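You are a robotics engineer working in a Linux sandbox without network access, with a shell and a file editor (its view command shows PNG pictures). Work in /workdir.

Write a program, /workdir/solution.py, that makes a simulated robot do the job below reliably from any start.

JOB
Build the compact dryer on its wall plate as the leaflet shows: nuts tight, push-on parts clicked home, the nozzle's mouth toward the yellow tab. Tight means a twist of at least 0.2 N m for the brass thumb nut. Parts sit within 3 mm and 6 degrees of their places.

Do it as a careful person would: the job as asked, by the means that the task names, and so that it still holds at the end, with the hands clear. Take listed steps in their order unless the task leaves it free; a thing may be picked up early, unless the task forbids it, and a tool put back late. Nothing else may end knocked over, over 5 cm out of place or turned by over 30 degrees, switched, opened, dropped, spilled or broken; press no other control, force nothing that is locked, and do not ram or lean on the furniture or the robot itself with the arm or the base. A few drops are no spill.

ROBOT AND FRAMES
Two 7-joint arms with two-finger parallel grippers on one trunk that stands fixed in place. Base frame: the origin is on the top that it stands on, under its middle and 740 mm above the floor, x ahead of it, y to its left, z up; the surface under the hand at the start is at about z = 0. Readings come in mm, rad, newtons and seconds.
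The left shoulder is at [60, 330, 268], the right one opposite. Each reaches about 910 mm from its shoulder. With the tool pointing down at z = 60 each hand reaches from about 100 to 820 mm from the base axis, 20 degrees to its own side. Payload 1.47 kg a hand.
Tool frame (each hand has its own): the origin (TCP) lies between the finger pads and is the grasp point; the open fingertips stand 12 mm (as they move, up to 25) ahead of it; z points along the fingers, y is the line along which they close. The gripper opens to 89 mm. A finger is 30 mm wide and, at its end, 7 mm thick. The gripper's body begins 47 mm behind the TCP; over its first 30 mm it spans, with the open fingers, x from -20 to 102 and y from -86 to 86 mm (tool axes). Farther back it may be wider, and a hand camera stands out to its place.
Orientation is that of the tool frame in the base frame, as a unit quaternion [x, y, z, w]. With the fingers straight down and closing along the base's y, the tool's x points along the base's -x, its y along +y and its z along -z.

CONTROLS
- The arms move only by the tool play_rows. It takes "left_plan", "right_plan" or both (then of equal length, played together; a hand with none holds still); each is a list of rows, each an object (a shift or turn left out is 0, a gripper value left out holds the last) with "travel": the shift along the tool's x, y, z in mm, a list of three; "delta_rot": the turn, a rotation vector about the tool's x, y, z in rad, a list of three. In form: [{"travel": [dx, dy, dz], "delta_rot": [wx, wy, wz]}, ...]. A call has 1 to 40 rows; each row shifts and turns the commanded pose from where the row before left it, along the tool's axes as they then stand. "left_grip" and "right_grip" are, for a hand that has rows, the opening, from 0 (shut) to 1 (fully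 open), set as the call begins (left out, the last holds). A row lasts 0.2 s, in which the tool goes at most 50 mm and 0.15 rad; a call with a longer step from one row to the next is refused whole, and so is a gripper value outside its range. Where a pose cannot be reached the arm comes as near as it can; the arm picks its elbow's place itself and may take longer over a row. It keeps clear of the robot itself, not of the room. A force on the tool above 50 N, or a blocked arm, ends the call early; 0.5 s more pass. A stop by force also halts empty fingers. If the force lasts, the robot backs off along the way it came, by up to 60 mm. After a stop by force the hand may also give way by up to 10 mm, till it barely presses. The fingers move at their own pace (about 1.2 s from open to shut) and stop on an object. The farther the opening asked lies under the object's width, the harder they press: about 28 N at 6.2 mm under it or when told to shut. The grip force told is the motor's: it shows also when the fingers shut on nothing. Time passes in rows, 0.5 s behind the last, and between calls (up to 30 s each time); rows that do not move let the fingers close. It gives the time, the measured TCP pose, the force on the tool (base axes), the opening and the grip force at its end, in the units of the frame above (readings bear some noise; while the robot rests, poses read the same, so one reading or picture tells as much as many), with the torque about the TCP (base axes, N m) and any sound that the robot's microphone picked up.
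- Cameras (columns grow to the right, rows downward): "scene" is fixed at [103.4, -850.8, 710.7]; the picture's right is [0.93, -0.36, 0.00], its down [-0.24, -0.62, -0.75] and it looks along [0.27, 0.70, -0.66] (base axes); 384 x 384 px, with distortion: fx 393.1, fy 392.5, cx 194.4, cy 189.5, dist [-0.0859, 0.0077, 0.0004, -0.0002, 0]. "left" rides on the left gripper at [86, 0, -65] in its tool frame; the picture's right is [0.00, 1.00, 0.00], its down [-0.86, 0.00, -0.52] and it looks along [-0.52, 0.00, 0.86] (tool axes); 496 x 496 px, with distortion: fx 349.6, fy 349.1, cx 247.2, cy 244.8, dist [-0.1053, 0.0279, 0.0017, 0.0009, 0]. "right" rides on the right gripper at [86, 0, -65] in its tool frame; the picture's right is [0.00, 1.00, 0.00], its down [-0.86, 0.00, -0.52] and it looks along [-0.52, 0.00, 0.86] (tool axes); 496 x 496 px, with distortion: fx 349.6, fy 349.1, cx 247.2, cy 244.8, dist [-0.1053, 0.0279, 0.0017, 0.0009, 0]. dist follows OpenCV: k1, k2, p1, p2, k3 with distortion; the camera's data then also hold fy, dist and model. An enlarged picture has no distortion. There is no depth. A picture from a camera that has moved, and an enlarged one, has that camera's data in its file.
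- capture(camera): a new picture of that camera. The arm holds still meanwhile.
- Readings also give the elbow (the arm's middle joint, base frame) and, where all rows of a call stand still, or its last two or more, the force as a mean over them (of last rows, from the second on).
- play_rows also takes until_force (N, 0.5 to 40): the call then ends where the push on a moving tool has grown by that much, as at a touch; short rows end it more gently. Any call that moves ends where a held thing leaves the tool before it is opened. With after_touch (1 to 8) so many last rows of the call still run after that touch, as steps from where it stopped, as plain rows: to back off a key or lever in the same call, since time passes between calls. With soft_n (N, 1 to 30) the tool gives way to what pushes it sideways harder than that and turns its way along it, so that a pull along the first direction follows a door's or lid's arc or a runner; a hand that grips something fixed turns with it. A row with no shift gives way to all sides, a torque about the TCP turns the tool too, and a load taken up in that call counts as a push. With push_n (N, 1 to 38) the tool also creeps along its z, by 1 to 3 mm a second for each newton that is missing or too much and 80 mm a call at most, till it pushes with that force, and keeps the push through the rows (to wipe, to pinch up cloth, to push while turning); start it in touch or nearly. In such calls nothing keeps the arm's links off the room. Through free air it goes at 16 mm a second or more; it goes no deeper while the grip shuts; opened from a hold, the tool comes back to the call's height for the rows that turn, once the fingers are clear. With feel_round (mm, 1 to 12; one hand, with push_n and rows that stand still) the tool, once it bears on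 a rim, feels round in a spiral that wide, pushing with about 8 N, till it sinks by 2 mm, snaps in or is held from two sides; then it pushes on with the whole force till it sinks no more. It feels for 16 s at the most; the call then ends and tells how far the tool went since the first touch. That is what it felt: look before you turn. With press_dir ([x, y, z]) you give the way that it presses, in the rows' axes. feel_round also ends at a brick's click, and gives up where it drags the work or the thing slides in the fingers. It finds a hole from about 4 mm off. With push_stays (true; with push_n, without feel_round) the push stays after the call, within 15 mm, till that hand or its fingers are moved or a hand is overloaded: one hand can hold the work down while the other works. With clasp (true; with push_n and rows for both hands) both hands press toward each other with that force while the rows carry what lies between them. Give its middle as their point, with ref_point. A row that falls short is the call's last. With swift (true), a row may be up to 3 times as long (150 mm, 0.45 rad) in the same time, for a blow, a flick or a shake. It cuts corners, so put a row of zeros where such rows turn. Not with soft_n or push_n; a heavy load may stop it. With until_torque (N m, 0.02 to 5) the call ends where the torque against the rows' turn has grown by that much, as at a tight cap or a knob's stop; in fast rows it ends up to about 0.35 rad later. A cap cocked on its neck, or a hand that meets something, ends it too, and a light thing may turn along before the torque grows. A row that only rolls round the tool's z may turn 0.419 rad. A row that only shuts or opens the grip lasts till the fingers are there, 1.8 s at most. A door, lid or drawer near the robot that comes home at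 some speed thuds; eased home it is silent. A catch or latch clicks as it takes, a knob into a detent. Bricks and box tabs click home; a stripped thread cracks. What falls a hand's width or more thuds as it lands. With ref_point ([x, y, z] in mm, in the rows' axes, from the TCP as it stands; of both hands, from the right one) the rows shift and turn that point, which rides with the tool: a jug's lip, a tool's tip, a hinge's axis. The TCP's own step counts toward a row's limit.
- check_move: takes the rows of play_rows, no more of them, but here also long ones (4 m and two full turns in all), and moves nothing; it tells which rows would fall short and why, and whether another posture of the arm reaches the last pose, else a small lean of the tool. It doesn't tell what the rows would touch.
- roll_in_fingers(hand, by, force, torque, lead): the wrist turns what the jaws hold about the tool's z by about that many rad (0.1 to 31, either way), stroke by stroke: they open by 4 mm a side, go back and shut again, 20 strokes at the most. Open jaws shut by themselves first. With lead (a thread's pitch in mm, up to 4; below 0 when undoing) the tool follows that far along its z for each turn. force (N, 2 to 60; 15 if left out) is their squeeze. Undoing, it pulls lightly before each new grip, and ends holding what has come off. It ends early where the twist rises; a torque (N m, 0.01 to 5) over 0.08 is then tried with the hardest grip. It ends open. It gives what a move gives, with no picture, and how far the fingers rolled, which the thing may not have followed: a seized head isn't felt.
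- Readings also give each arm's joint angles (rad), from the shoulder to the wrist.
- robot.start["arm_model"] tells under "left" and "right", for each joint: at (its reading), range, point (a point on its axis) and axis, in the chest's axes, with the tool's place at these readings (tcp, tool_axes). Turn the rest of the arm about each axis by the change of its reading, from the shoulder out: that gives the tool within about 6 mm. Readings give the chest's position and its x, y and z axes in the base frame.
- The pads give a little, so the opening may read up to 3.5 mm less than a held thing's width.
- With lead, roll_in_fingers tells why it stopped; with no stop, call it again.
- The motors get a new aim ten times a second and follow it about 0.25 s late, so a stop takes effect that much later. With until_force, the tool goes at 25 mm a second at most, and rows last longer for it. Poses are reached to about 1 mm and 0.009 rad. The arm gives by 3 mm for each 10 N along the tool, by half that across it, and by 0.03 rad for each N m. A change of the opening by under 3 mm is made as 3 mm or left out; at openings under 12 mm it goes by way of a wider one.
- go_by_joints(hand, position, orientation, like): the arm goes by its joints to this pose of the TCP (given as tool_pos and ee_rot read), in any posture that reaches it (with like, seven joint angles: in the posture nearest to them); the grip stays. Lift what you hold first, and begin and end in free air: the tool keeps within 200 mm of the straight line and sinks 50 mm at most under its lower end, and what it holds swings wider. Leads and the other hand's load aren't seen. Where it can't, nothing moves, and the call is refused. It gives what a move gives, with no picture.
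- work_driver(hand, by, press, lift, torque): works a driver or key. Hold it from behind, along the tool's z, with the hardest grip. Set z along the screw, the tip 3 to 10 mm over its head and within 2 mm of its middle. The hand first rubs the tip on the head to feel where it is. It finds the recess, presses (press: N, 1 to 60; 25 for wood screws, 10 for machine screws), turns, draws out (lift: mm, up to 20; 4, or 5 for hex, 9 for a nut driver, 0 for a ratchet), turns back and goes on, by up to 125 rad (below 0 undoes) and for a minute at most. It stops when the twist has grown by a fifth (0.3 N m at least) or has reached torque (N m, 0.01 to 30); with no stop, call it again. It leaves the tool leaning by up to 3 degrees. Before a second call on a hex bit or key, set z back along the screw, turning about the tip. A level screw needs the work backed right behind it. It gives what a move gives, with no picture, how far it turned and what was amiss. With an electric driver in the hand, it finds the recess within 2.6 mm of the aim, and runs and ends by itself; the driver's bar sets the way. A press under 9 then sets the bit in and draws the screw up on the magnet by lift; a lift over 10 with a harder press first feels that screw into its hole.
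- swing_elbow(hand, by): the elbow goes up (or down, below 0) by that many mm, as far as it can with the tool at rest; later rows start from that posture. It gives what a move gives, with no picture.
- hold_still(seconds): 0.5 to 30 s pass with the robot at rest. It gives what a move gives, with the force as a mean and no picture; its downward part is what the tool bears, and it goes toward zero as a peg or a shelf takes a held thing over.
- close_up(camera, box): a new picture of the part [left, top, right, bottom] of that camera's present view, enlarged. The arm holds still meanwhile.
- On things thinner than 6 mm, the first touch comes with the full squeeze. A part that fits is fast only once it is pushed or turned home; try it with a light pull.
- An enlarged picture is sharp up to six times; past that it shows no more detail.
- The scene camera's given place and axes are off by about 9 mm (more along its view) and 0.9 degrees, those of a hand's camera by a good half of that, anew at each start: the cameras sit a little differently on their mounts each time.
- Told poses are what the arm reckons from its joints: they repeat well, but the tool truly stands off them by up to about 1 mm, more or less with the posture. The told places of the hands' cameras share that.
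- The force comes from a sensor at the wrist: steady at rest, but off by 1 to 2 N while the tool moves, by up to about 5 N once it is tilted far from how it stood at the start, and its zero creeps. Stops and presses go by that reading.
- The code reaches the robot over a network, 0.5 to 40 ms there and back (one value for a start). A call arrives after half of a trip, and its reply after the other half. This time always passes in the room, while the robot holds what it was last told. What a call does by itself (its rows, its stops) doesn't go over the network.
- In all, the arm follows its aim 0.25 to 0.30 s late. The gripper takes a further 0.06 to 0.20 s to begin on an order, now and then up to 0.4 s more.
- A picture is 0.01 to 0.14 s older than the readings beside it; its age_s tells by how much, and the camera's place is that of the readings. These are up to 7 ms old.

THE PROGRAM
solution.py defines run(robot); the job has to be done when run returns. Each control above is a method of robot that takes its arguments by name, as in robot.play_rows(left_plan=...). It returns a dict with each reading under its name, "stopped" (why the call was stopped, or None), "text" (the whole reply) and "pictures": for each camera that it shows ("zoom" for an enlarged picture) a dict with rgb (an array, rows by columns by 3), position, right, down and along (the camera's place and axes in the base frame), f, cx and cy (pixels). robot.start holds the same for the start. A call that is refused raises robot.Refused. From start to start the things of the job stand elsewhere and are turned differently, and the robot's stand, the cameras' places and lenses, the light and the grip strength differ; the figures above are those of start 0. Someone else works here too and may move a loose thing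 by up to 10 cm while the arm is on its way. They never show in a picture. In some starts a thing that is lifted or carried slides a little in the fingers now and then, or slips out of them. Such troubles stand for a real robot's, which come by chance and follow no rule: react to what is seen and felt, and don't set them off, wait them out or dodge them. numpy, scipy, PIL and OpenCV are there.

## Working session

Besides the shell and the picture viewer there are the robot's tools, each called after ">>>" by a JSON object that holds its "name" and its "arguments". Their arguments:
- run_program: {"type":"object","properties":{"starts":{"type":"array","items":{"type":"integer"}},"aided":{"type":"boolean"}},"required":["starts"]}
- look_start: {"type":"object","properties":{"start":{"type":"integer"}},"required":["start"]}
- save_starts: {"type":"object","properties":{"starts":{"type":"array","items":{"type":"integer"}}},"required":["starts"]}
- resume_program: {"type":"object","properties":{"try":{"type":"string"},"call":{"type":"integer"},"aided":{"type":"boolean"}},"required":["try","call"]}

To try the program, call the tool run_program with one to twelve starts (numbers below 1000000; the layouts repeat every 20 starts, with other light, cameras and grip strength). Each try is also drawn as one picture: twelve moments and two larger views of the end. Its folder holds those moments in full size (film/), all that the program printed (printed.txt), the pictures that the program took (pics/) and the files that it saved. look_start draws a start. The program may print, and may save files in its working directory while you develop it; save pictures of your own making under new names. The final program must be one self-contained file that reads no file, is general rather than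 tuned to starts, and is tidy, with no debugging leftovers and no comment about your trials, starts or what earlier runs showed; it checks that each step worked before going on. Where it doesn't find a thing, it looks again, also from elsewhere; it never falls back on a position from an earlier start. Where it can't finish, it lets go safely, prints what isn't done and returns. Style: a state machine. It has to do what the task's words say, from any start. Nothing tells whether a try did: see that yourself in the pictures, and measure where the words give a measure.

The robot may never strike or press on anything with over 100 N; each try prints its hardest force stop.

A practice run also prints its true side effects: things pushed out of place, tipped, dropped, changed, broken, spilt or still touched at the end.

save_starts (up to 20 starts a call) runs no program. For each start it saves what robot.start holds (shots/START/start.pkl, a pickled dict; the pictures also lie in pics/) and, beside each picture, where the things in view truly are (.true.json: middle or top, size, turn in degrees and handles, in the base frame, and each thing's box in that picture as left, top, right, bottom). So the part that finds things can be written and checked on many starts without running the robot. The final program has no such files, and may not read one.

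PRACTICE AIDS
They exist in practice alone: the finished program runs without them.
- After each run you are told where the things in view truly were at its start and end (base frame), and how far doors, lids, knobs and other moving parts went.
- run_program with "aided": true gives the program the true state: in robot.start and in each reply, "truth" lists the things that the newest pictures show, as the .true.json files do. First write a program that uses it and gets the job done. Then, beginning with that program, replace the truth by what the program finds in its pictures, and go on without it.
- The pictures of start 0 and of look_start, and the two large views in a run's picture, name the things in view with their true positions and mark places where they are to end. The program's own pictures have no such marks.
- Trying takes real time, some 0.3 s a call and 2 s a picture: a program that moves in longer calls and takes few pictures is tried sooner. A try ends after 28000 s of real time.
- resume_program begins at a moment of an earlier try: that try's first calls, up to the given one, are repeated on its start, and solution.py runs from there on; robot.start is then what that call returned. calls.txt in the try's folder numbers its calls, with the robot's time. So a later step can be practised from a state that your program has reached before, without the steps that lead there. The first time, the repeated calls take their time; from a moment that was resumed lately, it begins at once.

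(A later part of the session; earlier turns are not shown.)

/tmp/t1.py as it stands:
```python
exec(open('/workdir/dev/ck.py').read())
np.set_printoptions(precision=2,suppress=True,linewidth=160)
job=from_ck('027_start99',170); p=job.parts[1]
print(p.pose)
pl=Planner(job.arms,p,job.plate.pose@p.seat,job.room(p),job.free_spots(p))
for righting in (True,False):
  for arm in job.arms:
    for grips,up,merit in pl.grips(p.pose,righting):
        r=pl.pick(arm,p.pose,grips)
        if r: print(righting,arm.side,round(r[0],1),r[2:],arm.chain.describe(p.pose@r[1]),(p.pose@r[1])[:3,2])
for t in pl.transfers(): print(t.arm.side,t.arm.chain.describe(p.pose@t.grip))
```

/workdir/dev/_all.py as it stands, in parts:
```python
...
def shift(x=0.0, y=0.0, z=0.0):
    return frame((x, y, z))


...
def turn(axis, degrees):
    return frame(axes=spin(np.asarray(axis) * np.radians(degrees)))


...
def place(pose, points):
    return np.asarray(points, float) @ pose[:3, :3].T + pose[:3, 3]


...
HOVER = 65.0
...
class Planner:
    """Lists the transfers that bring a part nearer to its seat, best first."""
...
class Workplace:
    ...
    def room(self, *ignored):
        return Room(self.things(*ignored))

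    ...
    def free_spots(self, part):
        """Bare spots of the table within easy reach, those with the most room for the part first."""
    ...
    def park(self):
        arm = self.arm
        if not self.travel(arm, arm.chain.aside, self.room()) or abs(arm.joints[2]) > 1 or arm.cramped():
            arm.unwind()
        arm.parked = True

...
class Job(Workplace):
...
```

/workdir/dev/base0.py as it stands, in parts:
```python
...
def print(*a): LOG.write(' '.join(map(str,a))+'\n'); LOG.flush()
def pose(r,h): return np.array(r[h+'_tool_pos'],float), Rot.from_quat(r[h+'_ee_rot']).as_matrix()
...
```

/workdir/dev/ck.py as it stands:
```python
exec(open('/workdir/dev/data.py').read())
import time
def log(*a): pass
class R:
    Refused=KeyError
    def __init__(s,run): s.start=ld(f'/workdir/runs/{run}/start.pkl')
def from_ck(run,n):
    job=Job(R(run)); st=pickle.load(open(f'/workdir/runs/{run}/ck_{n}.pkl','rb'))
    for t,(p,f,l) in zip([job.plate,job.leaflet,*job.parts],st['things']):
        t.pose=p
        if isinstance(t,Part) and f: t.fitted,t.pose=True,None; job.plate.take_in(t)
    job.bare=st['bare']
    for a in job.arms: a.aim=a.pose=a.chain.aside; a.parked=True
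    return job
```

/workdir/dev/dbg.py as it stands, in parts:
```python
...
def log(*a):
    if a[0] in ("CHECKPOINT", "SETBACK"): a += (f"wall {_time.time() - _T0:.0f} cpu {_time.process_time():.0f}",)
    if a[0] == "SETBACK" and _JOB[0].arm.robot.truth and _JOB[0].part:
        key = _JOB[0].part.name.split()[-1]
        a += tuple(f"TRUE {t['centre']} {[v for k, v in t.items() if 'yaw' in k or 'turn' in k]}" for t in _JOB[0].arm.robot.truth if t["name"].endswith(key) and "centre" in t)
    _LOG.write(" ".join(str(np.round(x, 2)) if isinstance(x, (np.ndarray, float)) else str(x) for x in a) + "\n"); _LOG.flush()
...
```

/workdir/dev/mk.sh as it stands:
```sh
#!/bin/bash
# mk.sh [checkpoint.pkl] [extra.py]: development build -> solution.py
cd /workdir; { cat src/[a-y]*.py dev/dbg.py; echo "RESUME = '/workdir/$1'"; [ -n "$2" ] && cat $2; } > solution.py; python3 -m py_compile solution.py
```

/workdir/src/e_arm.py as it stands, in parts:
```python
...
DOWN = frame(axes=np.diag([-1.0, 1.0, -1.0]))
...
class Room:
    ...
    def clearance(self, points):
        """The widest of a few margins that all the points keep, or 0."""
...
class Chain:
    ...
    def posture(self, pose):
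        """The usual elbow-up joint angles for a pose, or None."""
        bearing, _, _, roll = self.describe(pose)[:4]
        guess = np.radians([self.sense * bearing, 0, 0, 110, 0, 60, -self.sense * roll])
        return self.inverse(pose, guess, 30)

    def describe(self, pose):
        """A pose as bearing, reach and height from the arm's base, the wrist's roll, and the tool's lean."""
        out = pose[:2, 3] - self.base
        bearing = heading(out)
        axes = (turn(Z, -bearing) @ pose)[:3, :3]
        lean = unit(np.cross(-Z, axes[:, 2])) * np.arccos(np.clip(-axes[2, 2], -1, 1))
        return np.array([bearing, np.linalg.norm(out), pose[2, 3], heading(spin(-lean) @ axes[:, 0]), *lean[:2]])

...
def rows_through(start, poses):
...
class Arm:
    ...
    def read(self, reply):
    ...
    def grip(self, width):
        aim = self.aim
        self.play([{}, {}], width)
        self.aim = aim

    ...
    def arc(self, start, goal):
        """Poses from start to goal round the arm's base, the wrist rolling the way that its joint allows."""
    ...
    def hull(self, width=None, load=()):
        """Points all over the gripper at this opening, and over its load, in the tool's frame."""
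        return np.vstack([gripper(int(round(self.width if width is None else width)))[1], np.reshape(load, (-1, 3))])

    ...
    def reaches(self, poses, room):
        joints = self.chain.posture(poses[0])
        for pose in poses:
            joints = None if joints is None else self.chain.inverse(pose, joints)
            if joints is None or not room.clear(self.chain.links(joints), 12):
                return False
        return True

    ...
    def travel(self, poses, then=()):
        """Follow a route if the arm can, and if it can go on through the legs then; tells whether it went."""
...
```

```bash
cd /workdir; sed -n 120,282p src/d_search.py; cat dev/dbg.py
```

```text
    return np.concatenate([maps, [1.5 * (tint - 1), -0.7 * tint]])


def outline_samples(pixels, margin):
    """Pixels well inside the outline of the given ones, and as many just outside it."""
    rays = circle(1, 0)[:, :2]
    middle = (pixels.min(0) + pixels.max(0)) / 2
    rim = pixels[((pixels - middle) @ rays.T).argmax(0)]
    rim = (rim + np.roll(rim, 2, axis=0)) / 2
    return (np.vstack([middle + share * (rim - middle) for share in (0.4, 0.85)]),
            np.vstack([rim + widths * margin * np.roll(rays, 1, axis=0) for widths in (1, 2)]))


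def scan(shape, view, poses, grain, spread):
    """Slide each pose over the table, in steps of grain up to spread; returns (score, best pose) for each."""
    step = max(1.0, round(8 * grain * view.focal / np.linalg.norm(view.eye - poses[0][:3, 3])) / 8)
    reach = int(spread / grain) + 1
    maps = np.pad(score_maps(view, step), ((0, 0), (reach + 1, reach + 1), (reach + 1, reach + 1)))
    windows = np.lib.stride_tricks.sliding_window_view(maps, (2 * reach + 1,) * 2, axis=(1, 2))
    results = []
    for pose in poses:
        eye = place(invert(pose), view.eye)
        points, tangents = shape.edges(eye)
        some = slice(None, None, len(points) // 260 + 1)
        shown = ~shape.hides(points[some], eye)
        world = place(pose, points[some][shown])
        pixels = view.project(world)
        layer = edge_layer(view.project(world + 0.1 * tangents[some][shown] @ pose[:3, :3].T) - pixels)
        if view.tint is not None:
            inner, outer = outline_samples(pixels, 3 * step)
            pixels, layer = np.vstack([pixels, inner, outer]), np.r_[layer, [8] * len(inner), [9] * len(outer)]
        inside = view.contains(pixels)
        columns, rows = (pixels[inside] / step).round().astype(int).T + 1
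        score = windows[layer[inside], rows, columns].sum(0)
        best = np.array(np.unravel_index(score.argmax(), score.shape))[::-1]
        middle = world.mean(0)
        moved = view.on_level(view.project(middle) + (best - reach) * step, middle[2]) - middle
        results.append((score.max(), shift(*moved) @ pose))
    return results


def track(shape, views, pose, spread=5.0, doubt=ON_TABLE):
    """Find again a thing that has shifted by up to spread from this pose. Returns its pose and its agreement."""
    pose = scan(shape, views[0], [pose], 0.8, spread)[0][1]
    return fit(shape, views, pose, doubt, (2.5, 1.6, 1.2, 0.8))


def settle(shape, views, found, doubt):
    """Improve on a fit (a pose and its agreement) that may have caught on the wrong ones of close edges."""
    for step in circle(1.3, 0, count=6):
        other = fit(shape, views, shift(*step) @ found[0], doubt, (1.1, 0.9, 0.8))
        found = max(found, other, key=lambda entry: entry[1])
    return found


def locate(shape, views, rests, middle, spread=None, tries=5):
    """The resting pose near the middle (a point on the table) that the pictures bear out best, and how well.

    rests lists the ways in which the thing can rest, each with the turn after which it looks the same again.
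    """
    grain = max(0.7, np.ptp(shape.corners(), axis=0).max() / 56)
    poses = [shift(*middle) @ turn(Z, yaw) @ rest for rest, period in rests for yaw in range(0, period, 5)]
    chosen = []
    for _, pose in best_first(scan(shape, views[0], poses, grain, spread or 18 * grain)):
        if len(chosen) < tries and all(gap(pose, other)[1] > 14 for other in chosen):
            chosen.append(pose)
    fits = [track(shape, views, fit(shape, views, pose, reaches=grain * np.array([2.5, 1.8, 1.2]))[0], 2 * grain)
            for pose in chosen]
    return max(fits, key=lambda entry: evidence(shape, views, entry[0]))


def all_turns(period):
    """A fair spread of the ways in which a thing can be turned, if it looks the same after period about its axis."""
    spins = period // 16 or 1
    count = min(2500 // spins, 800)
    return [turn(Z, 137.5 * index) @ turn(Y, np.degrees(np.arccos(1 - (2 * index + 1) / count))) @ turn(Z, yaw)
            for index in range(count) for yaw in np.arange(spins) * period / spins]


def sunk(points, things):
    """Which of the points lie within the table or one of the things."""
    inside = points[:, 2] < -1.5
    for shape, pose in things:
        local = place(invert(pose), points)
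        for solid in shape.solids:
            inside |= solid.encloses(local, 1.5)
    return inside


def locate_anyhow(part, views, middles, spread):
    """The likeliest pose of a part, turned any way and within spread of one of the middles, and its merit.

    The first picture gives the line of sight and the turn, the others how far along that line it is.
    """
    shape, centre, things = part.shape, part.centre, views[0].blockers[1:]
    eye, grain, guesses = views[0].eye, max(1.2, part.size / 40), []
    for middle in middles:
        poses = [shift(*middle) @ axes @ shift(*-centre) for axes in all_turns(part.period)]
        for score, pose in best_first(scan(shape, views[0], poses, grain, spread))[:150]:
            there = place(pose, centre)
            guesses.append((score, shift(*there) @ tipping(middle - eye, there - eye) @ shift(*-there) @ pose))
    chosen, ranked = [], []
    most, most_at_one_place = (50, 25) if spread > 50 else (140, 140)
    for score, pose in best_first(guesses):
        near = [other for _, other in chosen if np.linalg.norm(place(pose - other, centre)) < 12]
        if len(chosen) < most and len(near) < most_at_one_place and all(gap(pose, other)[1] > 10 for other in near):
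            chosen.append((score, pose))
    for score, pose in chosen:
        poses = [shift(*depth * unit(place(pose, centre) - eye)) @ pose for depth in np.arange(-36, 37, 2 * grain)]
        scores = sum(np.array([entry[0] for entry in scan(shape, view, poses, grain, grain / 2)]) for view in views[1:])
        samples = part.skin[::len(part.skin) // 25 + 1]
        buried = sunk(np.vstack([place(at, samples) for at in poses]), things).reshape(len(poses), -1).mean(1)
        scores -= 200 * buried
        ranked.append((score + scores.max(), poses[scores.argmax()]))

    def refined(guess, reaches):
        pose, agreed = fit(shape, views, guess, ANYHOW, grain * np.array(reaches))
        tinted = np.mean([colour_agreement(view, view.tint, shape, pose) for view in views])
        return agreed + 0.3 * tinted - 2 * sunk(place(pose, part.skin), things).mean(), pose

    rated = best_first(refined(guess, (3, 2.2, 1.6, 1.1, 0.8, 0.6)) for _, guess in best_first(ranked)[:most // 3])
    rated += [refined(shift(z=rise) @ pose, (1.6, 1.1, 0.8, 0.6)) for _, pose in rated[:3] for rise in (-5, -2.5, 2.5)]
    return best_first(rated)[0][::-1]


def evidence(shape, views, pose):
    """The edge points borne out, less a price for each that should show."""
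    return sum((Match(view, shape, pose, 0.8).support() - 0.4).sum() for view in views)


def calibrate(shape, views, pose):
    """Find how a hand's camera sits on its mount from views of one fixed thing that lies near this pose.

    Returns the thing's pose and the camera's offset from its told place; the views are corrected.
    """
    doubt = np.r_[ON_TABLE, 4, 4, 7, 0.012, 0.012, 0.012, np.tile([0.3] * 3 + [0.001] * 3, len(views))]
    values = np.zeros(len(doubt))

    def arrange(v):
        mount = nudge(np.eye(4), v[6:12])
        for view, wobble in zip(views, v[12:].reshape(-1, 6)):
            view.pose = nudge(view.told @ mount, wobble)
        return nudge(pose, v[:6]), mount

    def misses(v):
        placed = arrange(v)[0]
        return np.concatenate([match.misses(placed) for match in matches])

    matches = []
    for view in views:
        guesses = [shift(*depth * view.pose[:3, 2]) @ pose @ turn(Z, yaw)
                   for depth in range(-24, 25, 4) for yaw in (-1, 0, 1)]
        ranked = best_first(scan(shape, view, guesses, 1.0, 28))
        fits = [fit(shape, [view], guess, ANYHOW, (2.5, 2, 1.5, 1.2, 0.8)) for _, guess in ranked[:3]]
        matches.append(Match(view, shape, max(fits, key=lambda entry: entry[1])[0], 1.0))
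    for span in (100, 20, 6):
        for match in matches:
            match.span = span
        values = solve(misses, matches, values, doubt, rounds=2)
    for reach in (1.5, 1.0, 0.8):
        matches = [Match(view, shape, arrange(values)[0], reach) for view in views]
        values = solve(misses, matches, values, doubt, rounds=2)
    return arrange(values)


# ---- development aids (not in the final program)
import pickle, os, time as _time
_LOG = open("log.txt", "w")
_T0 = _time.time()
def log(*a):
    if a[0] in ("CHECKPOINT", "SETBACK"): a += (f"wall {_time.time() - _T0:.0f} cpu {_time.process_time():.0f}",)
    if a[0] == "SETBACK" and _JOB[0].arm.robot.truth and _JOB[0].part:
        key = _JOB[0].part.name.split()[-1]
        a += tuple(f"TRUE {t['centre']} {[v for k, v in t.items() if 'yaw' in k or 'turn' in k]}" for t in _JOB[0].arm.robot.truth if t["name"].endswith(key) and "centre" in t)
    _LOG.write(" ".join(str(np.round(x, 2)) if isinstance(x, (np.ndarray, float)) else str(x) for x in a) + "\n"); _LOG.flush()
np.set_printoptions(precision=2, suppress=True, linewidth=200)
_N = [0]
def show(tag, view, items):
    _N[0] += 1; os.makedirs("ov", exist_ok=True)
    im = (255 * (view.rgb[:, :, ::-1] / 255.) ** 0.75).astype('uint8').copy()
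    for shape, pose in items:
        m = Match(view, shape, pose, 0.8)
        for p, s in zip(view.project(place(pose, m.points)), m.support()):
            cv2.circle(im, tuple((p * 16).round().astype(int).tolist()), 14, (0, 255, 0) if s > 0.5 else (255, 0, 255), -1, cv2.LINE_AA, 4)
    cv2.imwrite(f"ov/{_N[0]:03d}_{tag}.jpg", im, [1, 88])
    job = _JOB[0]
    pickle.dump(dict(png=cv2.imencode('.png', view.rgb)[1], focal=view.focal, centre=view.centre, pose=view.pose, told=view.told, poses=[p for _, p in items], tool=job.arm.pose, width=job.arm.width, held=job.held,
                     part=job.part and job.part.name, things={i: t.pose for i, t in enumerate([job.plate, job.leaflet, *job.parts])}), open(f"ov/{_N[0]:03d}_{tag}.pkl", "wb"))
    log(f"  ov{_N[0]:03d}")
_JOB = [None]; OFFSET = {}
def checkpoint(job):
    st = dict(names=[t.name for t in [job.plate, job.leaflet, *job.parts]], things=[(t.pose, getattr(t, "fitted", None), t.last_seen) for t in [job.plate, job.leaflet, *job.parts]], bare=job.bare, arm=job.arms.index(job.arm),
              arms=[(a.mount, a.wood, a.parked) for a in job.arms], seen=job.plate_seen_by and job.plate_seen_by.side)
    t = job.arm.robot.n
    pickle.dump(st, open(f"ck_{t}.pkl", "wb")); log("CHECKPOINT", t)
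def resume(job):
    _JOB[0] = job
    if job.arm.robot.start["time_s"] > 1:
        st = pickle.load(open(RESUME, "rb")); th = st["things"]
        if "names" not in st: th = th[:-2] + th[:-3:-1]
        for t, (p, f, l) in zip([job.plate, job.leaflet, *job.parts], th):
            t.pose = p
            if not isinstance(t, Part): continue
            t.last_seen = l
            if f is not None and f is not False: t.fitted, t.pose = True, None; job.plate.take_in(t)
        job.bare, job.arm = st["bare"], job.arms[st["arm"]]
        for a, (m, w, p) in zip(job.arms, st["arms"]): a.mount, a.wood, a.parked = m, w, p
        job.uncalibrated = []; job.plate_seen_by = job.arms[st["seen"] == "right"] if st.get("seen") else job.arm
        job.start = job.choose
class Spy:
    def __init__(s, robot):
        s._r = robot; s.Refused = robot.Refused; s.start = dict(robot.start); s.n = 0; s.truth = robot.start.get("truth"); s.t = 0
        if s.start["time_s"] > 1:
            s.n = int(RESUME.split("_")[-1][:-4]) + 1
            old = pickle.load(open(os.path.dirname(RESUME) + "/start.pkl", "rb"))
            s.start = {**old, **robot.hold_still(seconds=0.5), "pictures": old["pictures"]}
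        pickle.dump(s.start, open("start.pkl", "wb"))
    def __getattr__(s, name):
        f = getattr(s._r, name)
        def g(**k):
            s.n += 1
            if s.n > 2500 or _time.process_time() > 1100: raise RuntimeError("too many calls or too long")
            try: r = f(**k)
            except s.Refused as e: log(f"  #{s.n} {name} REFUSED", e); raise
            s.last = r
            if r.get("truth"): s.truth = r["truth"]
            h = k.get("hand") or ("left" if "left_plan" in k else "right")
            if name == "check_move":
                if "short" in r["text"]: log(f"  #{s.n} check:", r["text"][:200])
            elif h + "_tool_pos" in r:
                s.t = r["time_s"]
                extra = [l for l in r["text"].split("\n") if not l.startswith(("left_", "right_", "chest", "time_s", "left joints", "right joints"))]
                log(f"  #{s.n} t{r['time_s']} {name[:4]} {h[0]}", " ".join(f"{a.replace(h + '_', '')}={len(b) if a.endswith('plan') else round(b, 2) if isinstance(b, float) else b}" for a, b in k.items() if a not in ("position", "orientation", "like", "hand")),
                    r[h + "_tool_pos"], "F", r[h + "_wrist_force"], "w", r[h + "_gripper_width"], f"e{r[h + '_elbow'][2]:.0f}" + (" J" + str(np.round(r[h + "_joint angles"], 1)) if abs(r[h + "_joint angles"][2]) > 0.7 else ""), " | ".join(extra).replace("the force on the tool changed by as much as was asked", "FORCE").split("; the commanded pose now")[0])
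            return r
        return g

def keep_hunt(job, part, views, middles, spread):
    _N[0] += 1
    key = part.name.split()[-1]
    true = [t["centre"] for t in (job.arm.robot.truth or []) if t["name"].endswith(key) and "centre" in t]
    log("HUNT", _N[0], part.name, middles[0], spread, len(views), "TRUE", true)
    pickle.dump(dict(part=job.parts.index(part), tints=[np.packbits(v.tint) for v in views], middles=middles, spread=spread, true=true,
                     things=[(t.pose, getattr(t, "fitted", None)) for t in [job.plate, job.leaflet, *job.parts]],
                     views=[dict(png=cv2.imencode('.png', v.rgb)[1], focal=v.focal, centre=v.centre, pose=v.pose, tool=v.blockers[0][1]) for v in views]), open(f"hunt_{_N[0]:03d}.pkl", "wb"))
```

```bash
cd /workdir; python3 /tmp/t1.py 2>&1 | tail -30; grep -n "check:" runs/027_start99/log.txt | head -5 | cut -c1-250; ls shots/19 shots/19/* 2>/dev/null | head; python3 - <<'E'
import json,glob
for f in glob.glob('/workdir/shots/19/**/*scene*.true.json',recursive=True):
    d=json.load(open(f))
    for t in (d if isinstance(d,list) else d.get('things',d)):
        if 'terminal' in t['name']: print(t)
E
```

```text
[[   0.      0.89   -0.45   35.48]
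 [  -0.     -0.45   -0.89 -240.52]
 [  -1.      0.      0.      8.01]
 [   0.      0.      0.      1.  ]]
False right -12.6 (np.float64(28.000000000000004), np.float64(35.0)) [117.98  95.44  31.86  35.03  -0.35   0.5 ] [ 0.51 -0.26 -0.82]
right [117.98  95.44  31.86  35.03  -0.35   0.5 ]
277:  #171 check: right hand would fall short: row 18, 19, 20, 21, 22, 23, 24 (row 18: the arm would meet the robot's body; short by 57.0 mm and 0.0 rad; another posture of the arm reaches the last pose)
284:  #174 check: right hand would fall short: row 18, 19, 20, 21, 22, 23, 24 (row 18: the arm would meet the robot's body; short by 57.0 mm and 0.0 rad; another posture of the arm reaches the last pose)
291:  #177 check: right hand would fall short: row 18, 19, 20, 21, 22, 23, 24 (row 18: the arm would meet the robot's body; short by 57.0 mm and 0.0 rad; another posture of the arm reaches the last pose)
298:  #180 check: right hand would fall short: row 18, 19, 20, 21, 22, 23, 24 (row 18: the arm would meet the robot's body; short by 58.0 mm and 0.0 rad; another posture of the arm reaches the last pose)
304:  #181 check: right hand would fall short: row 18, 19, 20, 21, 22, 23, 24 (row 18: the arm would meet the robot's body; short by 58.0 mm and 0.0 rad; another posture of the arm reaches the last pose)
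shots/19/start.pkl

shots/19:
pics
start.pkl

shots/19/pics:
000_left.json
000_left.png
000_left.true.json
```

```bash
cd /workdir; cat > /tmp/t2.py <<'E'
exec(open('/workdir/dev/ck.py').read())
np.set_printoptions(precision=2,suppress=True,linewidth=160)
job=from_ck('027_start99',170); p=job.parts[1]
pl=Planner(job.arms,p,job.plate.pose@p.seat,job.room(p),job.free_spots(p))
seen=set()
for righting in (False,):
  for arm in job.arms:
    for grips,up,merit in pl.grips(p.pose,righting):
        for g,w in grips:
            tool=p.pose@g
            if tool[1,2]>-0.3 or tool[0,2]>0: continue
            opening=w+7
            _, reach, _, roll = arm.chain.describe(tool)[:4]
            wrist = place(tool, [(0, 0, -220), (0, 0, -220 - HOVER)])[:, :2]
            foa = np.linalg.norm(wrist - arm.chain.base * (1, -1), axis=1).min()
            way = [tool @ shift(z=-back) for back in (0, 15, 35, HOVER)]
            cl = pl.room.clearance(np.vstack([place(pose, arm.hull(opening)) for pose in way]))
            print(arm.side,w,tool[:3,3],tool[:3,2],tool[:3,0],'reach %.0f roll %.0f foa %.0f'%(reach,roll,foa),'cl',cl,'reaches',arm.reaches(way[::3],pl.room), arm.chain.posture(tool) is not None)
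E
python3 /tmp/t2.py | head -50; python3 - <<'E'
import json,glob
for f in glob.glob('/workdir/shots/19/pics/*.true.json'):
    d=json.load(open(f))
    for t in (d if isinstance(d,list) else d.get('things',d)):
        if 'terminal' in str(t): print(f,str(t)[:300])
E
```

```text
left 32.0 [  31.36 -248.6    31.06] [-0.16 -0.3  -0.94] [ 0.43  0.84 -0.34] reach 579 roll 156 foa 148 cl 0 reaches False True
left 32.0 [  31.9  -247.54   34.35] [-0.16 -0.3  -0.94] [ 0.43  0.84 -0.34] reach 578 roll 156 foa 150 cl 0 reaches False True
left 32.0 [  32.44 -246.47   37.64] [-0.16 -0.3  -0.94] [ 0.43  0.84 -0.34] reach 577 roll 156 foa 151 cl 0 reaches False True
left 32.0 [  32.91 -245.55   40.46] [-0.16 -0.3  -0.94] [ 0.43  0.84 -0.34] reach 576 roll 156 foa 152 cl 0 reaches False True
left 32.0 [  27.52 -256.14   31.06] [-0.16 -0.3  -0.94] [ 0.43  0.84 -0.34] reach 587 roll 156 foa 141 cl 0 reaches False True
left 32.0 [  28.06 -255.07   34.35] [-0.16 -0.3  -0.94] [ 0.43  0.84 -0.34] reach 586 roll 156 foa 142 cl 0 reaches False True
left 32.0 [  28.61 -254.     37.64] [-0.16 -0.3  -0.94] [ 0.43  0.84 -0.34] reach 585 roll 156 foa 143 cl 0 reaches False True
left 32.0 [  35.2  -241.07   31.06] [-0.16 -0.3  -0.94] [ 0.43  0.84 -0.34] reach 571 roll 155 foa 156 cl 0 reaches False True
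left 32.0 [  35.74 -240.     34.35] [-0.16 -0.3  -0.94] [ 0.43  0.84 -0.34] reach 570 roll 155 foa 157 cl 0 reaches False True
left 32.0 [  36.28 -238.93   37.64] [-0.16 -0.3  -0.94] [ 0.43  0.84 -0.34] reach 569 roll 155 foa 158 cl 0 reaches False True
left 32.0 [  32.87 -245.63   31.6 ] [-0.26 -0.51 -0.82] [ 0.37  0.73 -0.57] reach 576 roll 156 foa 199 cl 0 reaches False True
left 32.0 [  33.78 -243.84   34.46] [-0.26 -0.51 -0.82] [ 0.37  0.73 -0.57] reach 574 roll 156 foa 201 cl 0 reaches False True
left 32.0 [  34.69 -242.05   37.33] [-0.26 -0.51 -0.82] [ 0.37  0.73 -0.57] reach 573 roll 156 foa 203 cl 0 reaches False True
left 32.0 [  35.47 -240.52   39.79] [-0.26 -0.51 -0.82] [ 0.37  0.73 -0.57] reach 571 roll 155 foa 204 cl 0 reaches False True
left 32.0 [  29.52 -252.2    31.6 ] [-0.26 -0.51 -0.82] [ 0.37  0.73 -0.57] reach 583 roll 156 foa 192 cl 0 reaches False True
left 32.0 [  30.44 -250.41   34.46] [-0.26 -0.51 -0.82] [ 0.37  0.73 -0.57] reach 581 roll 156 foa 194 cl 0 reaches False True
left 32.0 [  31.35 -248.62   37.33] [-0.26 -0.51 -0.82] [ 0.37  0.73 -0.57] reach 579 roll 156 foa 196 cl 0 reaches False True
left 32.0 [  32.13 -247.09   39.79] [-0.26 -0.51 -0.82] [ 0.37  0.73 -0.57] reach 578 roll 156 foa 197 cl 0 reaches False True
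left 32.0 [  36.22 -239.06   31.6 ] [-0.26 -0.51 -0.82] [ 0.37  0.73 -0.57] reach 569 roll 155 foa 206 cl 0 reaches False True
left 32.0 [  37.13 -237.27   34.46] [-0.26 -0.51 -0.82] [ 0.37  0.73 -0.57] reach 568 roll 155 foa 208 cl 0 reaches False True
left 32.0 [  38.04 -235.48   37.33] [-0.26 -0.51 -0.82] [ 0.37  0.73 -0.57] reach 566 roll 155 foa 210 cl 0 reaches False True
left 32.0 [  31.36 -248.6    31.06] [-0.16 -0.3  -0.94] [-0.43 -0.84  0.34] reach 579 roll -24 foa 148 cl 0 reaches False True
left 32.0 [  31.9  -247.54   34.35] [-0.16 -0.3  -0.94] [-0.43 -0.84  0.34] reach 578 roll -24 foa 150 cl 0 reaches False True
left 32.0 [  32.44 -246.47   37.64] [-0.16 -0.3  -0.94] [-0.43 -0.84  0.34] reach 577 roll -24 foa 151 cl 0 reaches False True
left 32.0 [  32.91 -245.55   40.46] [-0.16 -0.3  -0.94] [-0.43 -0.84  0.34] reach 576 roll -24 foa 152 cl 0 reaches False True
left 32.0 [  35.2  -241.07   31.06] [-0.16 -0.3  -0.94] [-0.43 -0.84  0.34] reach 571 roll -25 foa 156 cl 0 reaches False True
left 32.0 [  35.74 -240.     34.35] [-0.16 -0.3  -0.94] [-0.43 -0.84  0.34] reach 570 roll -25 foa 157 cl 0 reaches False True
left 32.0 [  36.28 -238.93   37.64] [-0.16 -0.3  -0.94] [-0.43 -0.84  0.34] reach 569 roll -25 foa 158 cl 0 reaches False True
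left 32.0 [  27.52 -256.14   31.06] [-0.16 -0.3  -0.94] [-0.43 -0.84  0.34] reach 587 roll -24 foa 141 cl 0 reaches False True
left 32.0 [  28.06 -255.07   34.35] [-0.16 -0.3  -0.94] [-0.43 -0.84  0.34] reach 586 roll -24 foa 142 cl 0 reaches False True
left 32.0 [  28.61 -254.     37.64] [-0.16 -0.3  -0.94] [-0.43 -0.84  0.34] reach 585 roll -24 foa 143 cl 0 reaches False True
left 32.0 [  32.87 -245.63   31.6 ] [-0.26 -0.51 -0.82] [-0.37 -0.73  0.57] reach 576 roll -24 foa 199 cl 0 reaches False True
left 32.0 [  33.78 -243.84   34.46] [-0.26 -0.51 -0.82] [-0.37 -0.73  0.57] reach 574 roll -24 foa 201 cl 0 reaches False True
left 32.0 [  34.69 -242.05   37.33] [-0.26 -0.51 -0.82] [-0.37 -0.73  0.57] reach 573 roll -24 foa 203 cl 0 reaches False True
left 32.0 [  35.47 -240.52   39.79] [-0.26 -0.51 -0.82] [-0.37 -0.73  0.57] reach 571 roll -25 foa 204 cl 0 reaches False True
left 32.0 [  36.22 -239.06   31.6 ] [-0.26 -0.51 -0.82] [-0.37 -0.73  0.57] reach 569 roll -25 foa 206 cl 0 reaches False True
left 32.0 [  37.13 -237.27   34.46] [-0.26 -0.51 -0.82] [-0.37 -0.73  0.57] reach 568 roll -25 foa 208 cl 0 reaches False True
left 32.0 [  38.04 -235.48   37.33] [-0.26 -0.51 -0.82] [-0.37 -0.73  0.57] reach 566 roll -25 foa 210 cl 0 reaches False True
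left 32.0 [  29.52 -252.2    31.6 ] [-0.26 -0.51 -0.82] [-0.37 -0.73  0.57] reach 583 roll -24 foa 192 cl 0 reaches False True
left 32.0 [  30.44 -250.41   34.46] [-0.26 -0.51 -0.82] [-0.37 -0.73  0.57] reach 581 roll -24 foa 194 cl 0 reaches False True
left 32.0 [  31.35 -248.62   37.33] [-0.26 -0.51 -0.82] [-0.37 -0.73  0.57] reach 579 roll -24 foa 196 cl 0 reaches False True
left 32.0 [  32.13 -247.09   39.79] [-0.26 -0.51 -0.82] [-0.37 -0.73  0.57] reach 578 roll -24 foa 197 cl 0 reaches False True
left 32.0 [  34.48 -242.48   29.29] [-0.37 -0.73 -0.57] [-0.26 -0.51  0.82] reach 573 roll -24 foa 254 cl 0 reaches False False
left 32.0 [  35.78 -239.93   31.3 ] [-0.37 -0.73 -0.57] [-0.26 -0.51  0.82] reach 570 roll -25 foa 257 cl 0 reaches False False
left 32.0 [  37.08 -237.37   33.3 ] [-0.37 -0.73 -0.57] [-0.26 -0.51  0.82] reach 568 roll -25 foa 260 cl 0 reaches False False
left 32.0 [  38.19 -235.18   35.02] [-0.37 -0.73 -0.57] [-0.26 -0.51  0.82] reach 565 roll -25 foa 262 cl 0 reaches False False
left 32.0 [  39.31 -232.99   36.74] [-0.37 -0.73 -0.57] [-0.26 -0.51  0.82] reach 563 roll -25 foa 265 cl 2 reaches False False
left 32.0 [  36.82 -237.88   29.29] [-0.37 -0.73 -0.57] [-0.26 -0.51  0.82] reach 568 roll -25 foa 259 cl 0 reaches False False
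left 32.0 [  38.12 -235.33   31.3 ] [-0.37 -0.73 -0.57] [-0.26 -0.51  0.82] reach 566 roll -25 foa 262 cl 0 reaches False False
left 32.0 [  39.42 -232.77   33.3 ] [-0.37 -0.73 -0.57] [-0.26 -0.51  0.82] reach 563 roll -25 foa 265 cl 2 reaches False FalseTraceback (most recent call last):
  File "/tmp/t2.py", line 18, in <module>
    print(arm.side,w,tool[:3,3],tool[:3,2],tool[:3,0],'reach %.0f roll %.0f foa %.0f'%(reach,roll,foa),'cl',cl,'reaches',arm.reaches(way[::3],pl.room), arm.chain.posture(tool) is not None)
    ~~~~~^^^^^^^^^^^^^^^^^^^^^^^^^^^^^^^^^^^^^^^^^^^^^^^^^^^^^^^^^^^^^^^^^^^^^^^^^^^^^^^^^^^^^^^^^^^^^^^^^^^^^^^^^^^^^^^^^^^^^^^^^^^^^^^^^^^^^^^^^^^^^^^^^^^^^^^^^^^^^^^^^^^^^^^^^^^^^^^^^^^
BrokenPipeError: [Errno 32] Broken pipe
```

```bash
cd /workdir; python3 /tmp/t2.py | grep '^right' | grep -v 'roll -\?1[6-9][0-9]' | awk '{print}' | cut -c1-150 | sed -n 1,200p | awk 'NR%3==0' | head -24; python3 - <<'E'
import json,glob
for f in glob.glob('/workdir/shots/19/pics/*.true.json'):
    d=json.load(open(f))
    for t in (d if isinstance(d,list) else d.get('things',d)):
        if 'terminal' in str(t): print(f,str(t)[:300])
E
ls runs/027_start99/ov | head -60 | tr '\n' ' '; grep -n "terminal" runs/027_start99/log.txt | head -8 | cut -c1-200
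```

```text
right 32.0 [  32.44 -246.47   37.64] [-0.16 -0.3  -0.94] [ 0.43  0.84 -0.34] reach 88 roll -45 foa 490 cl 0 reaches False False
right 32.0 [  28.06 -255.07   34.35] [-0.16 -0.3  -0.94] [ 0.43  0.84 -0.34] reach 81 roll -50 foa 498 cl 0 reaches False False
right 32.0 [  35.74 -240.     34.35] [-0.16 -0.3  -0.94] [ 0.43  0.84 -0.34] reach 93 roll -42 foa 484 cl 0 reaches False False
right 32.0 [  33.78 -243.84   34.46] [-0.26 -0.51 -0.82] [ 0.37  0.73 -0.57] reach 90 roll -44 foa 431 cl 0 reaches True True
right 32.0 [  29.52 -252.2    31.6 ] [-0.26 -0.51 -0.82] [ 0.37  0.73 -0.57] reach 84 roll -48 foa 439 cl 0 reaches False False
right 32.0 [  32.13 -247.09   39.79] [-0.26 -0.51 -0.82] [ 0.37  0.73 -0.57] reach 88 roll -45 foa 434 cl 0 reaches False False
right 32.0 [  38.04 -235.48   37.33] [-0.26 -0.51 -0.82] [ 0.37  0.73 -0.57] reach 97 roll -40 foa 423 cl 0 reaches True True
right 32.0 [  32.44 -246.47   37.64] [-0.16 -0.3  -0.94] [-0.43 -0.84  0.34] reach 88 roll 135 foa 490 cl 0 reaches False False
right 32.0 [  35.74 -240.     34.35] [-0.16 -0.3  -0.94] [-0.43 -0.84  0.34] reach 93 roll 138 foa 484 cl 0 reaches False False
right 32.0 [  28.06 -255.07   34.35] [-0.16 -0.3  -0.94] [-0.43 -0.84  0.34] reach 81 roll 130 foa 498 cl 0 reaches False False
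right 32.0 [  33.78 -243.84   34.46] [-0.26 -0.51 -0.82] [-0.37 -0.73  0.57] reach 90 roll 136 foa 431 cl 0 reaches False False
right 32.0 [  36.22 -239.06   31.6 ] [-0.26 -0.51 -0.82] [-0.37 -0.73  0.57] reach 94 roll 138 foa 427 cl 0 reaches False False
right 32.0 [  29.52 -252.2    31.6 ] [-0.26 -0.51 -0.82] [-0.37 -0.73  0.57] reach 84 roll 132 foa 439 cl 0 reaches False False
right 32.0 [  32.13 -247.09   39.79] [-0.26 -0.51 -0.82] [-0.37 -0.73  0.57] reach 88 roll 135 foa 434 cl 0 reaches False False
right 32.0 [  37.08 -237.37   33.3 ] [-0.37 -0.73 -0.57] [-0.26 -0.51  0.82] reach 95 roll 139 foa 369 cl 0 reaches False False
right 32.0 [  36.82 -237.88   29.29] [-0.37 -0.73 -0.57] [-0.26 -0.51  0.82] reach 95 roll 139 foa 369 cl 0 reaches False False
right 32.0 [  40.54 -230.58   35.02] [-0.37 -0.73 -0.57] [-0.26 -0.51  0.82] reach 101 roll 142 foa 363 cl 2 reaches False False
right 32.0 [  34.74 -241.97   33.3 ] [-0.37 -0.73 -0.57] [-0.26 -0.51  0.82] reach 92 roll 137 foa 373 cl 0 reaches False False
right 32.0 [  38.08 -235.4    38.47] [-0.37 -0.73 -0.57] [-0.26 -0.51  0.82] reach 97 roll 140 foa 367 cl 0 reaches False False
right 32.0 [  36.49 -238.54   28.39] [-0.41 -0.81 -0.42] [-0.19 -0.38  0.91] reach 94 roll 139 foa 351 cl 0 reaches False False
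right 32.0 [  40.39 -230.86   32.41] [-0.41 -0.81 -0.42] [-0.19 -0.38  0.91] reach 101 roll 142 foa 345 cl 0 reaches False False
right 32.0 [  38.21 -235.15   28.39] [-0.41 -0.81 -0.42] [-0.19 -0.38  0.91] reach 97 roll 140 foa 348 cl 0 reaches False False
right 32.0 [  42.12 -227.47   32.41] [-0.41 -0.81 -0.42] [-0.19 -0.38  0.91] reach 104 roll 143 foa 342 cl 0 reaches False False
right 32.0 [  36.2  -239.1    29.87] [-0.41 -0.81 -0.42] [-0.19 -0.38  0.91] reach 94 roll 138 foa 352 cl 0 reaches False False
001_leaf.jpg 001_leaf.pkl 002_rec.jpg 002_rec.pkl 003_rec.jpg 003_rec.pkl 004_rec.jpg 004_rec.pkl 005_rec.jpg 005_rec.pkl 006_rec.jpg 006_rec.pkl 007_rec.jpg 007_rec.pkl 008_rec.jpg 008_rec.pkl 009_rec.jpg 009_rec.pkl 010_rec.jpg 010_rec.pkl 011_rec.jpg 011_rec.pkl 012_rec.jpg 012_rec.pkl 013_rec.jpg 013_rec.pkl 014_rec.jpg 014_rec.pkl 015_rec.jpg 015_rec.pkl 016_rec.jpg 016_rec.pkl 017_rec.jpg 017_rec.pkl 018_rec.jpg 018_rec.pkl 019_rec.jpg 019_rec.pkl 020_rec.jpg 020_rec.pkl 021_rec.jpg 021_rec.pkl 022_rec.jpg 022_rec.pkl 023_rec.jpg 023_rec.pkl 024_rec.jpg 024_rec.pkl 025_rec.jpg 025_rec.pkl 026_rec.jpg 026_rec.pkl 027_rec.jpg 027_rec.pkl 028_rec.jpg 028_rec.pkl 029_rec.jpg 029_rec.pkl 030_rec.jpg 030_rec.pkl 81:shows terminal block 1.11 0.88 0.96 [  29.12 -252.99    8.01] 0.0
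278:SETBACK no hand reaches the terminal block wall 205 cpu 34
279:STATE recover terminal block
280:STATE back_off terminal block
282:STATE survey terminal block
283:STATE choose terminal block
285:SETBACK no hand reaches the terminal block wall 212 cpu 36
286:STATE recover terminal block
```

```bash
cd /workdir; grep -n "transfer thumb" runs/027_start97/log.txt | cut -c1-220 | head -4; grep -n "check:" runs/027_start97/log.txt | cut -c1-200 | head -4; cat > /tmp/x_map.py <<'E'

def _probe(self):
    base = self.arms[1].chain.base
    for arm in self.arms[::-1]:
        if arm is not self.arm and not self.arm.parked: self.park()
        self.arm = arm
        start = shift(230, -150, 150) @ turn(Z, 0 if arm.side == "left" else 180+30) @ DOWN
        for yaw in range(0, 360, 30):
            if self.travel(arm, shift(230, -150, 150) @ turn(Z, yaw) @ DOWN, self.room()) : break
        arm.grip(40)
        for bearing in (112, 63):
            for lean in (20, 35, 50):
                for roll in (0, 90, 180, 270):
                    res = ""
                    for r in (75, 85, 95, 105, 120):
                        tip = np.r_[base + r * np.array([np.cos(np.radians(112)), np.sin(np.radians(112))]), 15]
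                        tool = shift(*tip) @ turn(Z, bearing) @ turn(Y, lean) @ DOWN @ turn(Z, roll) @ shift(z=-24)
                        hover = tool @ shift(z=-65)
                        poses = arm.arc(arm.pose, hover)[::3] + [hover, tool]
                        try: t = arm.robot._r.check_move(**{f"{arm.side}_plan": rows_through(arm.pose, poses[-40:])})["text"]
                        except Exception as e: t = "short refused"
                        res += "." if "short" not in t else ("B" if "body" in t else "A" if "other arm" in t else "x") 
                        res += ("a" if "another posture" in t else " ") + ("p" if arm.chain.posture(tool) is not None else " ") + " "
                    log("MAP", arm.side, bearing, lean, roll, "x=", tool[:3, 0], res)
Job.choose = _probe
E
dev/mk.sh runs/027_start99/ck_170.pkl /tmp/x_map.py
```

```text
959:transfer thumb nut left False 24.8 50.8 pick [-86.81 562.61  32.06 146.08  -0.34  -0.51] put [-73.09 458.51  32.06  40.18  -0.39   0.47] [ 180. -100.    0.]
1021:transfer thumb nut right False 24.8 50.8 pick [73.52 94.98 32.06  0.32 -0.    0.61] put [ 63.66 265.98  32.06  39.64  -0.39   0.47] [ 180. -100.    0.]
1148:transfer thumb nut left False 24.8 50.8 pick [-86.79 562.75  32.06 147.87  -0.32  -0.52] put [-73.09 458.51  32.06  40.18  -0.39   0.47] [ 180. -100.    0.]
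1256:transfer thumb nut left False 24.8 50.8 pick [-86.47 565.23  29.61 -42.49  -0.65  -0.71] put [-72.17 446.17  29.61 -90.25  -0.96   0.  ] [ 180. -100.    0.]
948:  #459 check: left hand would fall short: row 21, 22, 23 (row 21: the arm would meet the other arm; short by 8.0 mm and 0.0 rad; another posture of the arm reaches the last pose)
949:  #460 check: left hand would fall short: row 21, 22 (row 21: the arm would meet the other arm; short by 5.0 mm and 0.0 rad; another posture of the arm reaches the last pose)
973:  #472 check: left hand would fall short: row 1, 2, 3, 4 (row 1: the arm would meet the robot's body; short by 11.0 mm and 0.0 rad; another posture of the arm reaches the last pose)
1008:  #495 check: left hand would fall short: row 19, 20, 21, 22 (row 19: the arm would meet the robot's body; short by 21.0 mm and 0.0 rad; another posture of the arm reaches the last pose)
```

>>> {"name": "resume_program", "arguments": {"try": "027_start99", "call": 170}}

```text
start 99: the program ran to its end; ended at 272 s after 253 calls; force stops 0; side effects: none; picture: runs/028_start99/film.png
truly, at the start (base frame, mm): white capacitor middle [331.0, -255.0, 26.0], turned -74.0 degrees; fan motor middle [216.0, -246.0, 27.0], turned -31.0 degrees; black fan housing middle [520.0, -415.0, 30.0], turned 177.0 degrees; blue timer middle [258.0, 143.0, 14.0], turned 170.0 degrees; red fuse carrier middle [230.0, 243.0, 7.0], turned -148.0 degrees; orange fan middle [352.0, -390.0, 11.0], turned -138.0 degrees; brass thumb nut middle [191.0, -151.0, 10.0], turned -74.0 degrees; brass thumb nut middle [443.0, -282.0, 10.0], turned 32.0 degrees; yellow air filter middle [231.0, -423.0, 9.0], turned 178.0 degrees; brown heater middle [431.0,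 122.0, 20.0], turned 155.0 degrees; white dryer cover middle [490.0, 289.0, 56.0], turned 179.0 degrees; air nozzle middle [121.0, 47.0, 21.0], turned -170.0 degrees; teal button cap middle [325.0, -175.0, 10.0], turned 169.0 degrees; dryer leaflet middle [593.0, -64.0, 133.0], turned -91.0 degrees; dryer wall plate middle [307.0, -10.0, 41.0], turned -90.0 degrees
truly, at the end (base frame, mm): white capacitor middle [331.0, -255.0, 26.0], turned -74.0 degrees; fan motor middle [216.0, -246.0, 27.0], turned -31.0 degrees; black fan housing middle [520.0, -415.0, 30.0], turned 177.0 degrees; blue timer middle [258.0, 143.0, 14.0], turned 170.0 degrees; red fuse carrier middle [265.0, 52.0, 20.0], turned 90.0 degrees; orange fan middle [352.0, -390.0, 11.0], turned -138.0 degrees; brass thumb nut middle [191.0, -151.0, 10.0], turned -74.0 degrees; brass thumb nut middle [443.0, -282.0, 10.0], turned 32.0 degrees; yellow air filter middle [231.0, -423.0, 9.0], turned 178.0 degrees; brown heater middle [431.0, 122.0, 20.0], turned 155.0 degrees; white dryer cover middle [490.0, 290.0, 56.0], turned 179.0 degrees; teal button cap middle [325.0, -175.0, 10.0], turned 169.0 degrees; dryer wall plate middle [307.0, -10.0, 41.0], turned -90.0 degrees; dryer leaflet middle [593.0, -64.0, 133.0], turned -91.0 degrees
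```

```bash
cd /workdir; grep MAP runs/028_start99/log.txt | cut -c1-120; sed -n 955,1035p runs/027_start97/log.txt | grep -v "^  ov\|miss\|shows\|hold " | cut -c1-190 | head -40
```

```text
MAP right 112 20 0 x= [ 0.35 -0.87  0.34] B   B   B   B   B   
MAP right 112 20 90 x= [-0.93 -0.37  0.  ] B   B   B   B   .   
MAP right 112 20 180 x= [-0.35  0.87 -0.34] B   B   .   .   .   
MAP right 112 20 270 x= [ 0.93  0.37 -0.  ] B   B   B   B   .   
MAP right 112 35 0 x= [ 0.31 -0.76  0.57] B   B   B   Ba  Ba  
MAP right 112 35 90 x= [-0.93 -0.37  0.  ] B p B p B p Bap Bap 
MAP right 112 35 180 x= [-0.31  0.76 -0.57] B p Bap . p Bap Bap 
MAP right 112 35 270 x= [ 0.93  0.37 -0.  ] B p B p B p Bap Bap 
MAP right 112 50 0 x= [ 0.24 -0.6   0.77] B   Ba  B   B   B   
MAP right 112 50 90 x= [-0.93 -0.37  0.  ] B p B p B p B p B p 
MAP right 112 50 180 x= [-0.24  0.6  -0.77] B p Bap B p B p B p 
MAP right 112 50 270 x= [ 0.93  0.37 -0.  ] B p B p B p B p B p 
MAP right 63 20 0 x= [-0.43 -0.84  0.34] B   B   B   B   .   
MAP right 63 20 90 x= [-0.89  0.45  0.  ] B   B   B   .   .   
MAP right 63 20 180 x= [ 0.43  0.84 -0.34] B   B   B   .   .   
MAP right 63 20 270 x= [ 0.89 -0.45 -0.  ] B   B   B   Ba  Ba  
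MAP right 63 35 0 x= [-0.37 -0.73  0.57] B   B   B   .   .   
MAP right 63 35 90 x= [-0.89  0.45  0.  ] B   B p B p . p . p 
MAP right 63 35 180 x= [ 0.37  0.73 -0.57] B   B p . p . p . p 
MAP right 63 35 270 x= [ 0.89 -0.45 -0.  ] B   B p B p . p . p 
MAP right 63 50 0 x= [-0.29 -0.57  0.77] B   B   .   .   .   
MAP right 63 50 90 x= [-0.89  0.45  0.  ] B p B p B p . p . p 
MAP right 63 50 180 x= [ 0.29  0.57 -0.77] B p B p . p . p . p 
MAP right 63 50 270 x= [ 0.89 -0.45 -0.  ] B p B p B p . p . p 
MAP left 112 20 0 x= [ 0.35 -0.87  0.34] A p A p A p A p A p 
MAP left 112 20 90 x= [-0.93 -0.37  0.  ] A p B p B p B p . p 
MAP left 112 20 180 x= [-0.35  0.87 -0.34] A p A p . p . p . p 
MAP left 112 20 270 x= [ 0.93  0.37 -0.  ] A p A p A p A p Aap 
MAP left 112 35 0 x= [ 0.31 -0.76  0.57] A p A p B p B p B p 
MAP left 112 35 90 x= [-0.93 -0.37  0.  ] B p B p B p Bap Bap 
MAP left 112 35 180 x= [-0.31  0.76 -0.57] B p . p . p Bap Bap 
MAP left 112 35 270 x= [ 0.93  0.37 -0.  ] A   A   A   Aa  Aa  
MAP left 112 50 0 x= [ 0.24 -0.6   0.77] B p B p B p B p B p 
MAP left 112 50 90 x= [-0.93 -0.37  0.  ] B p B p B p B p B p 
MAP left 112 50 180 x= [-0.24  0.6  -0.77] B p Bap B p B p B p 
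MAP left 112 50 270 x= [ 0.93  0.37 -0.  ] A   A   A   A   A   
MAP left 63 20 0 x= [-0.43 -0.84  0.34] A p A p A p B p . p 
MAP left 63 20 90 x= [-0.89  0.45  0.  ] A p A p B p . p . p 
MAP left 63 20 180 x= [ 0.43  0.84 -0.34] A p A p Aap Aap Aap 
MAP left 63 20 270 x= [ 0.89 -0.45 -0.  ] A p A p A p A p Aap 
MAP left 63 35 0 x= [-0.37 -0.73  0.57] A p B p B p . p . p 
MAP left 63 35 90 x= [-0.89  0.45  0.  ] B   B   B   .   .   
MAP left 63 35 180 x= [ 0.37  0.73 -0.57] A p A p Aap Aap Aap 
MAP left 63 35 270 x= [ 0.89 -0.45 -0.  ] A p A p A p Aap Aap 
MAP left 63 50 0 x= [-0.29 -0.57  0.77] B p B p . p .   .   
MAP left 63 50 90 x= [-0.89  0.45  0.  ] B   B   B   .   .   
MAP left 63 50 180 x= [ 0.29  0.57 -0.77] A p Aap Aap Aap Aap 
MAP left 63 50 270 x= [ 0.89 -0.45 -0.  ] A p A p A p . p . p 
  #465 t804.6 play l plan=11 [370.6, -72.5, 168.5] F [-0.3, -0.4, 0.1] w 88.5 e560 
  #466 t807.4 play l plan=11 [110.1, -200.2, 86.2] F [-0.5, -0.8, 0.3] w 88.5 e531 J[0.8 0.3 0.7 2.3 1.  0.2 1.5] 
transfer thumb nut left False 24.8 50.8 pick [-86.81 562.61  32.06 146.08  -0.34  -0.51] put [-73.09 458.51  32.06  40.18  -0.39   0.47] [ 180. -100.    0.]
STATE inspect thumb nut
inspect evidence 83.15 83.01 (np.float64(0.022292900649372192), np.float64(7.134065718369221))
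inspect 3.05 0.0
STATE grasp thumb nut
  #468 t809.2 play l plan=1 grip=0.57 [103.5, -215.3, 65.7] F [-0.6, -0.4, 0.1] w 50.4 e515 
  #469 t812.0 play l plan=11 until_force=6 [92.1, -234.6, 33.9] F [-0.6, -0.4, 0.1] w 50.4 e489 
grasp off 0.92 [ 1.57 -0.37 -0.02]
  #471 t813.9 play l plan=2 grip=0.14 [92.1, -234.6, 33.8] F [-0.8, -0.6, 0.0] w 24.9 e489 
STATE carry thumb nut
  #472 check: left hand would fall short: row 1, 2, 3, 4 (row 1: the arm would meet the robot's body; short by 11.0 mm and 0.0 rad; another posture of the arm reaches the last pose)
SETBACK there is no way to carry the thumb nut wall 878 cpu 229 TRUE [144.0, 76.0, 10.0] [101.0] TRUE [84.0, -247.0, 10.0] [-34.0]
STATE recover thumb nut
  #473 t815.0 play l plan=2 grip=0.14 [92.1, -234.6, 33.8] F [-0.7, -0.5, 0.0] w 24.9 e489 
STATE put_back thumb nut
  #474 t815.9 play l plan=2 until_force=2.5 [92.1, -234.7, 33.7] F [-0.5, -0.6, 0.4] w 24.9 e489 stopped in row 2 (left hand): FORCE
STATE back_off thumb nut
  #475 t817.1 play l plan=2 grip=0.37 [92.1, -234.7, 33.7] F [-0.7, -0.8, 0.0] w 32.8 e489 
  #477 t818.4 play l plan=3 [110.9, -202.5, 86.3] F [-0.9, -0.7, -0.1] w 32.8 e530 
STATE survey thumb nut
  #479 t821.5 play l plan=12 [368.2, -78.5, 170.7] F [-0.7, -0.4, 0.2] w 32.8 e559 
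  #480 t824.6 play l plan=12 [520.2, 173.5, 256.6] F [-0.4, -0.3, 0.1] w 32.8 e565 
  #481 t825.4 play l plan=1 [517.7, 174.9, 255.7] F [-0.3, -0.5, 0.3] w 32.8 e565 
  #482 t828.4 play l plan=12 [500.1, 452.8, 343.1] F [-0.8, 0.0, 0.1] w 32.8 e565 
  #483 t831.3 play l plan=12 [335.9, 659.0, 429.7] F [-0.6, -0.1, 0.1] w 32.8 e564 
  #485 t834.7 play r plan=13 [356.2, -369.2, 428.3] F [-0.4, -0.1, 0.5] w 88.8 e526 
  #486 t835.4 play r plan=1 [355.6, -370.3, 426.7] F [-0.5, -0.2, 0.8] w 88.8 e526 
  #487 t838.6 play r plan=13 [198.2, -235.7, 423.5] F [-0.6, 0.0, 0.7] w 88.8 e399 
  #488 t841.6 play r plan=12 [73.2, -286.5, 420.0] F [-0.8, -0.4, 0.7] w 88.8 e300 
STATE choose thumb nut
  #492 t851.1 play r plan=13 [211.8, -238.3, 423.8] F [-0.4, -0.2, 0.2] w 88.8 e410 
  #493 t854.3 play r plan=13 [362.8, -389.5, 427.1] F [-0.4, -0.4, 0.2] w 88.8 e532 
  #494 t857.2 play r plan=12 [336.3, -660.0, 430.2] F [-0.3, -0.3, 0.6] w 88.8 e565 
  #495 check: left hand would fall short: row 19, 20, 21, 22 (row 19: the arm would meet the robot's body; short by 21.0 mm and 0.0 rad; another posture of the arm reaches the last pose)
  #496 check: left hand would fall short: row 18, 19, 20, 21, 22, 23 (row 18: the arm would meet the robot's body; short by 11.0 mm and 0.0 rad; another posture of the arm reaches the last p
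  #497 check: left hand would fall short: row 18, 19, 20, 21, 22 (row 18: the arm would meet the robot's body; short by 12.0 mm and 0.0 rad; another posture of the arm reaches the last pose)
  #498 check: left hand would fall short: row 18, 19, 20, 21, 22 (row 18: the arm would meet the robot's body; short by 18.0 mm and 0.0 rad; another posture of the arm reaches the last pose)
  #499 check: left hand would fall short: row 18, 19, 20, 21, 22, 23 (row 18: the arm would meet the robot's body; short by 18.0 mm and 0.0 rad; another posture of the arm reaches the last p
```

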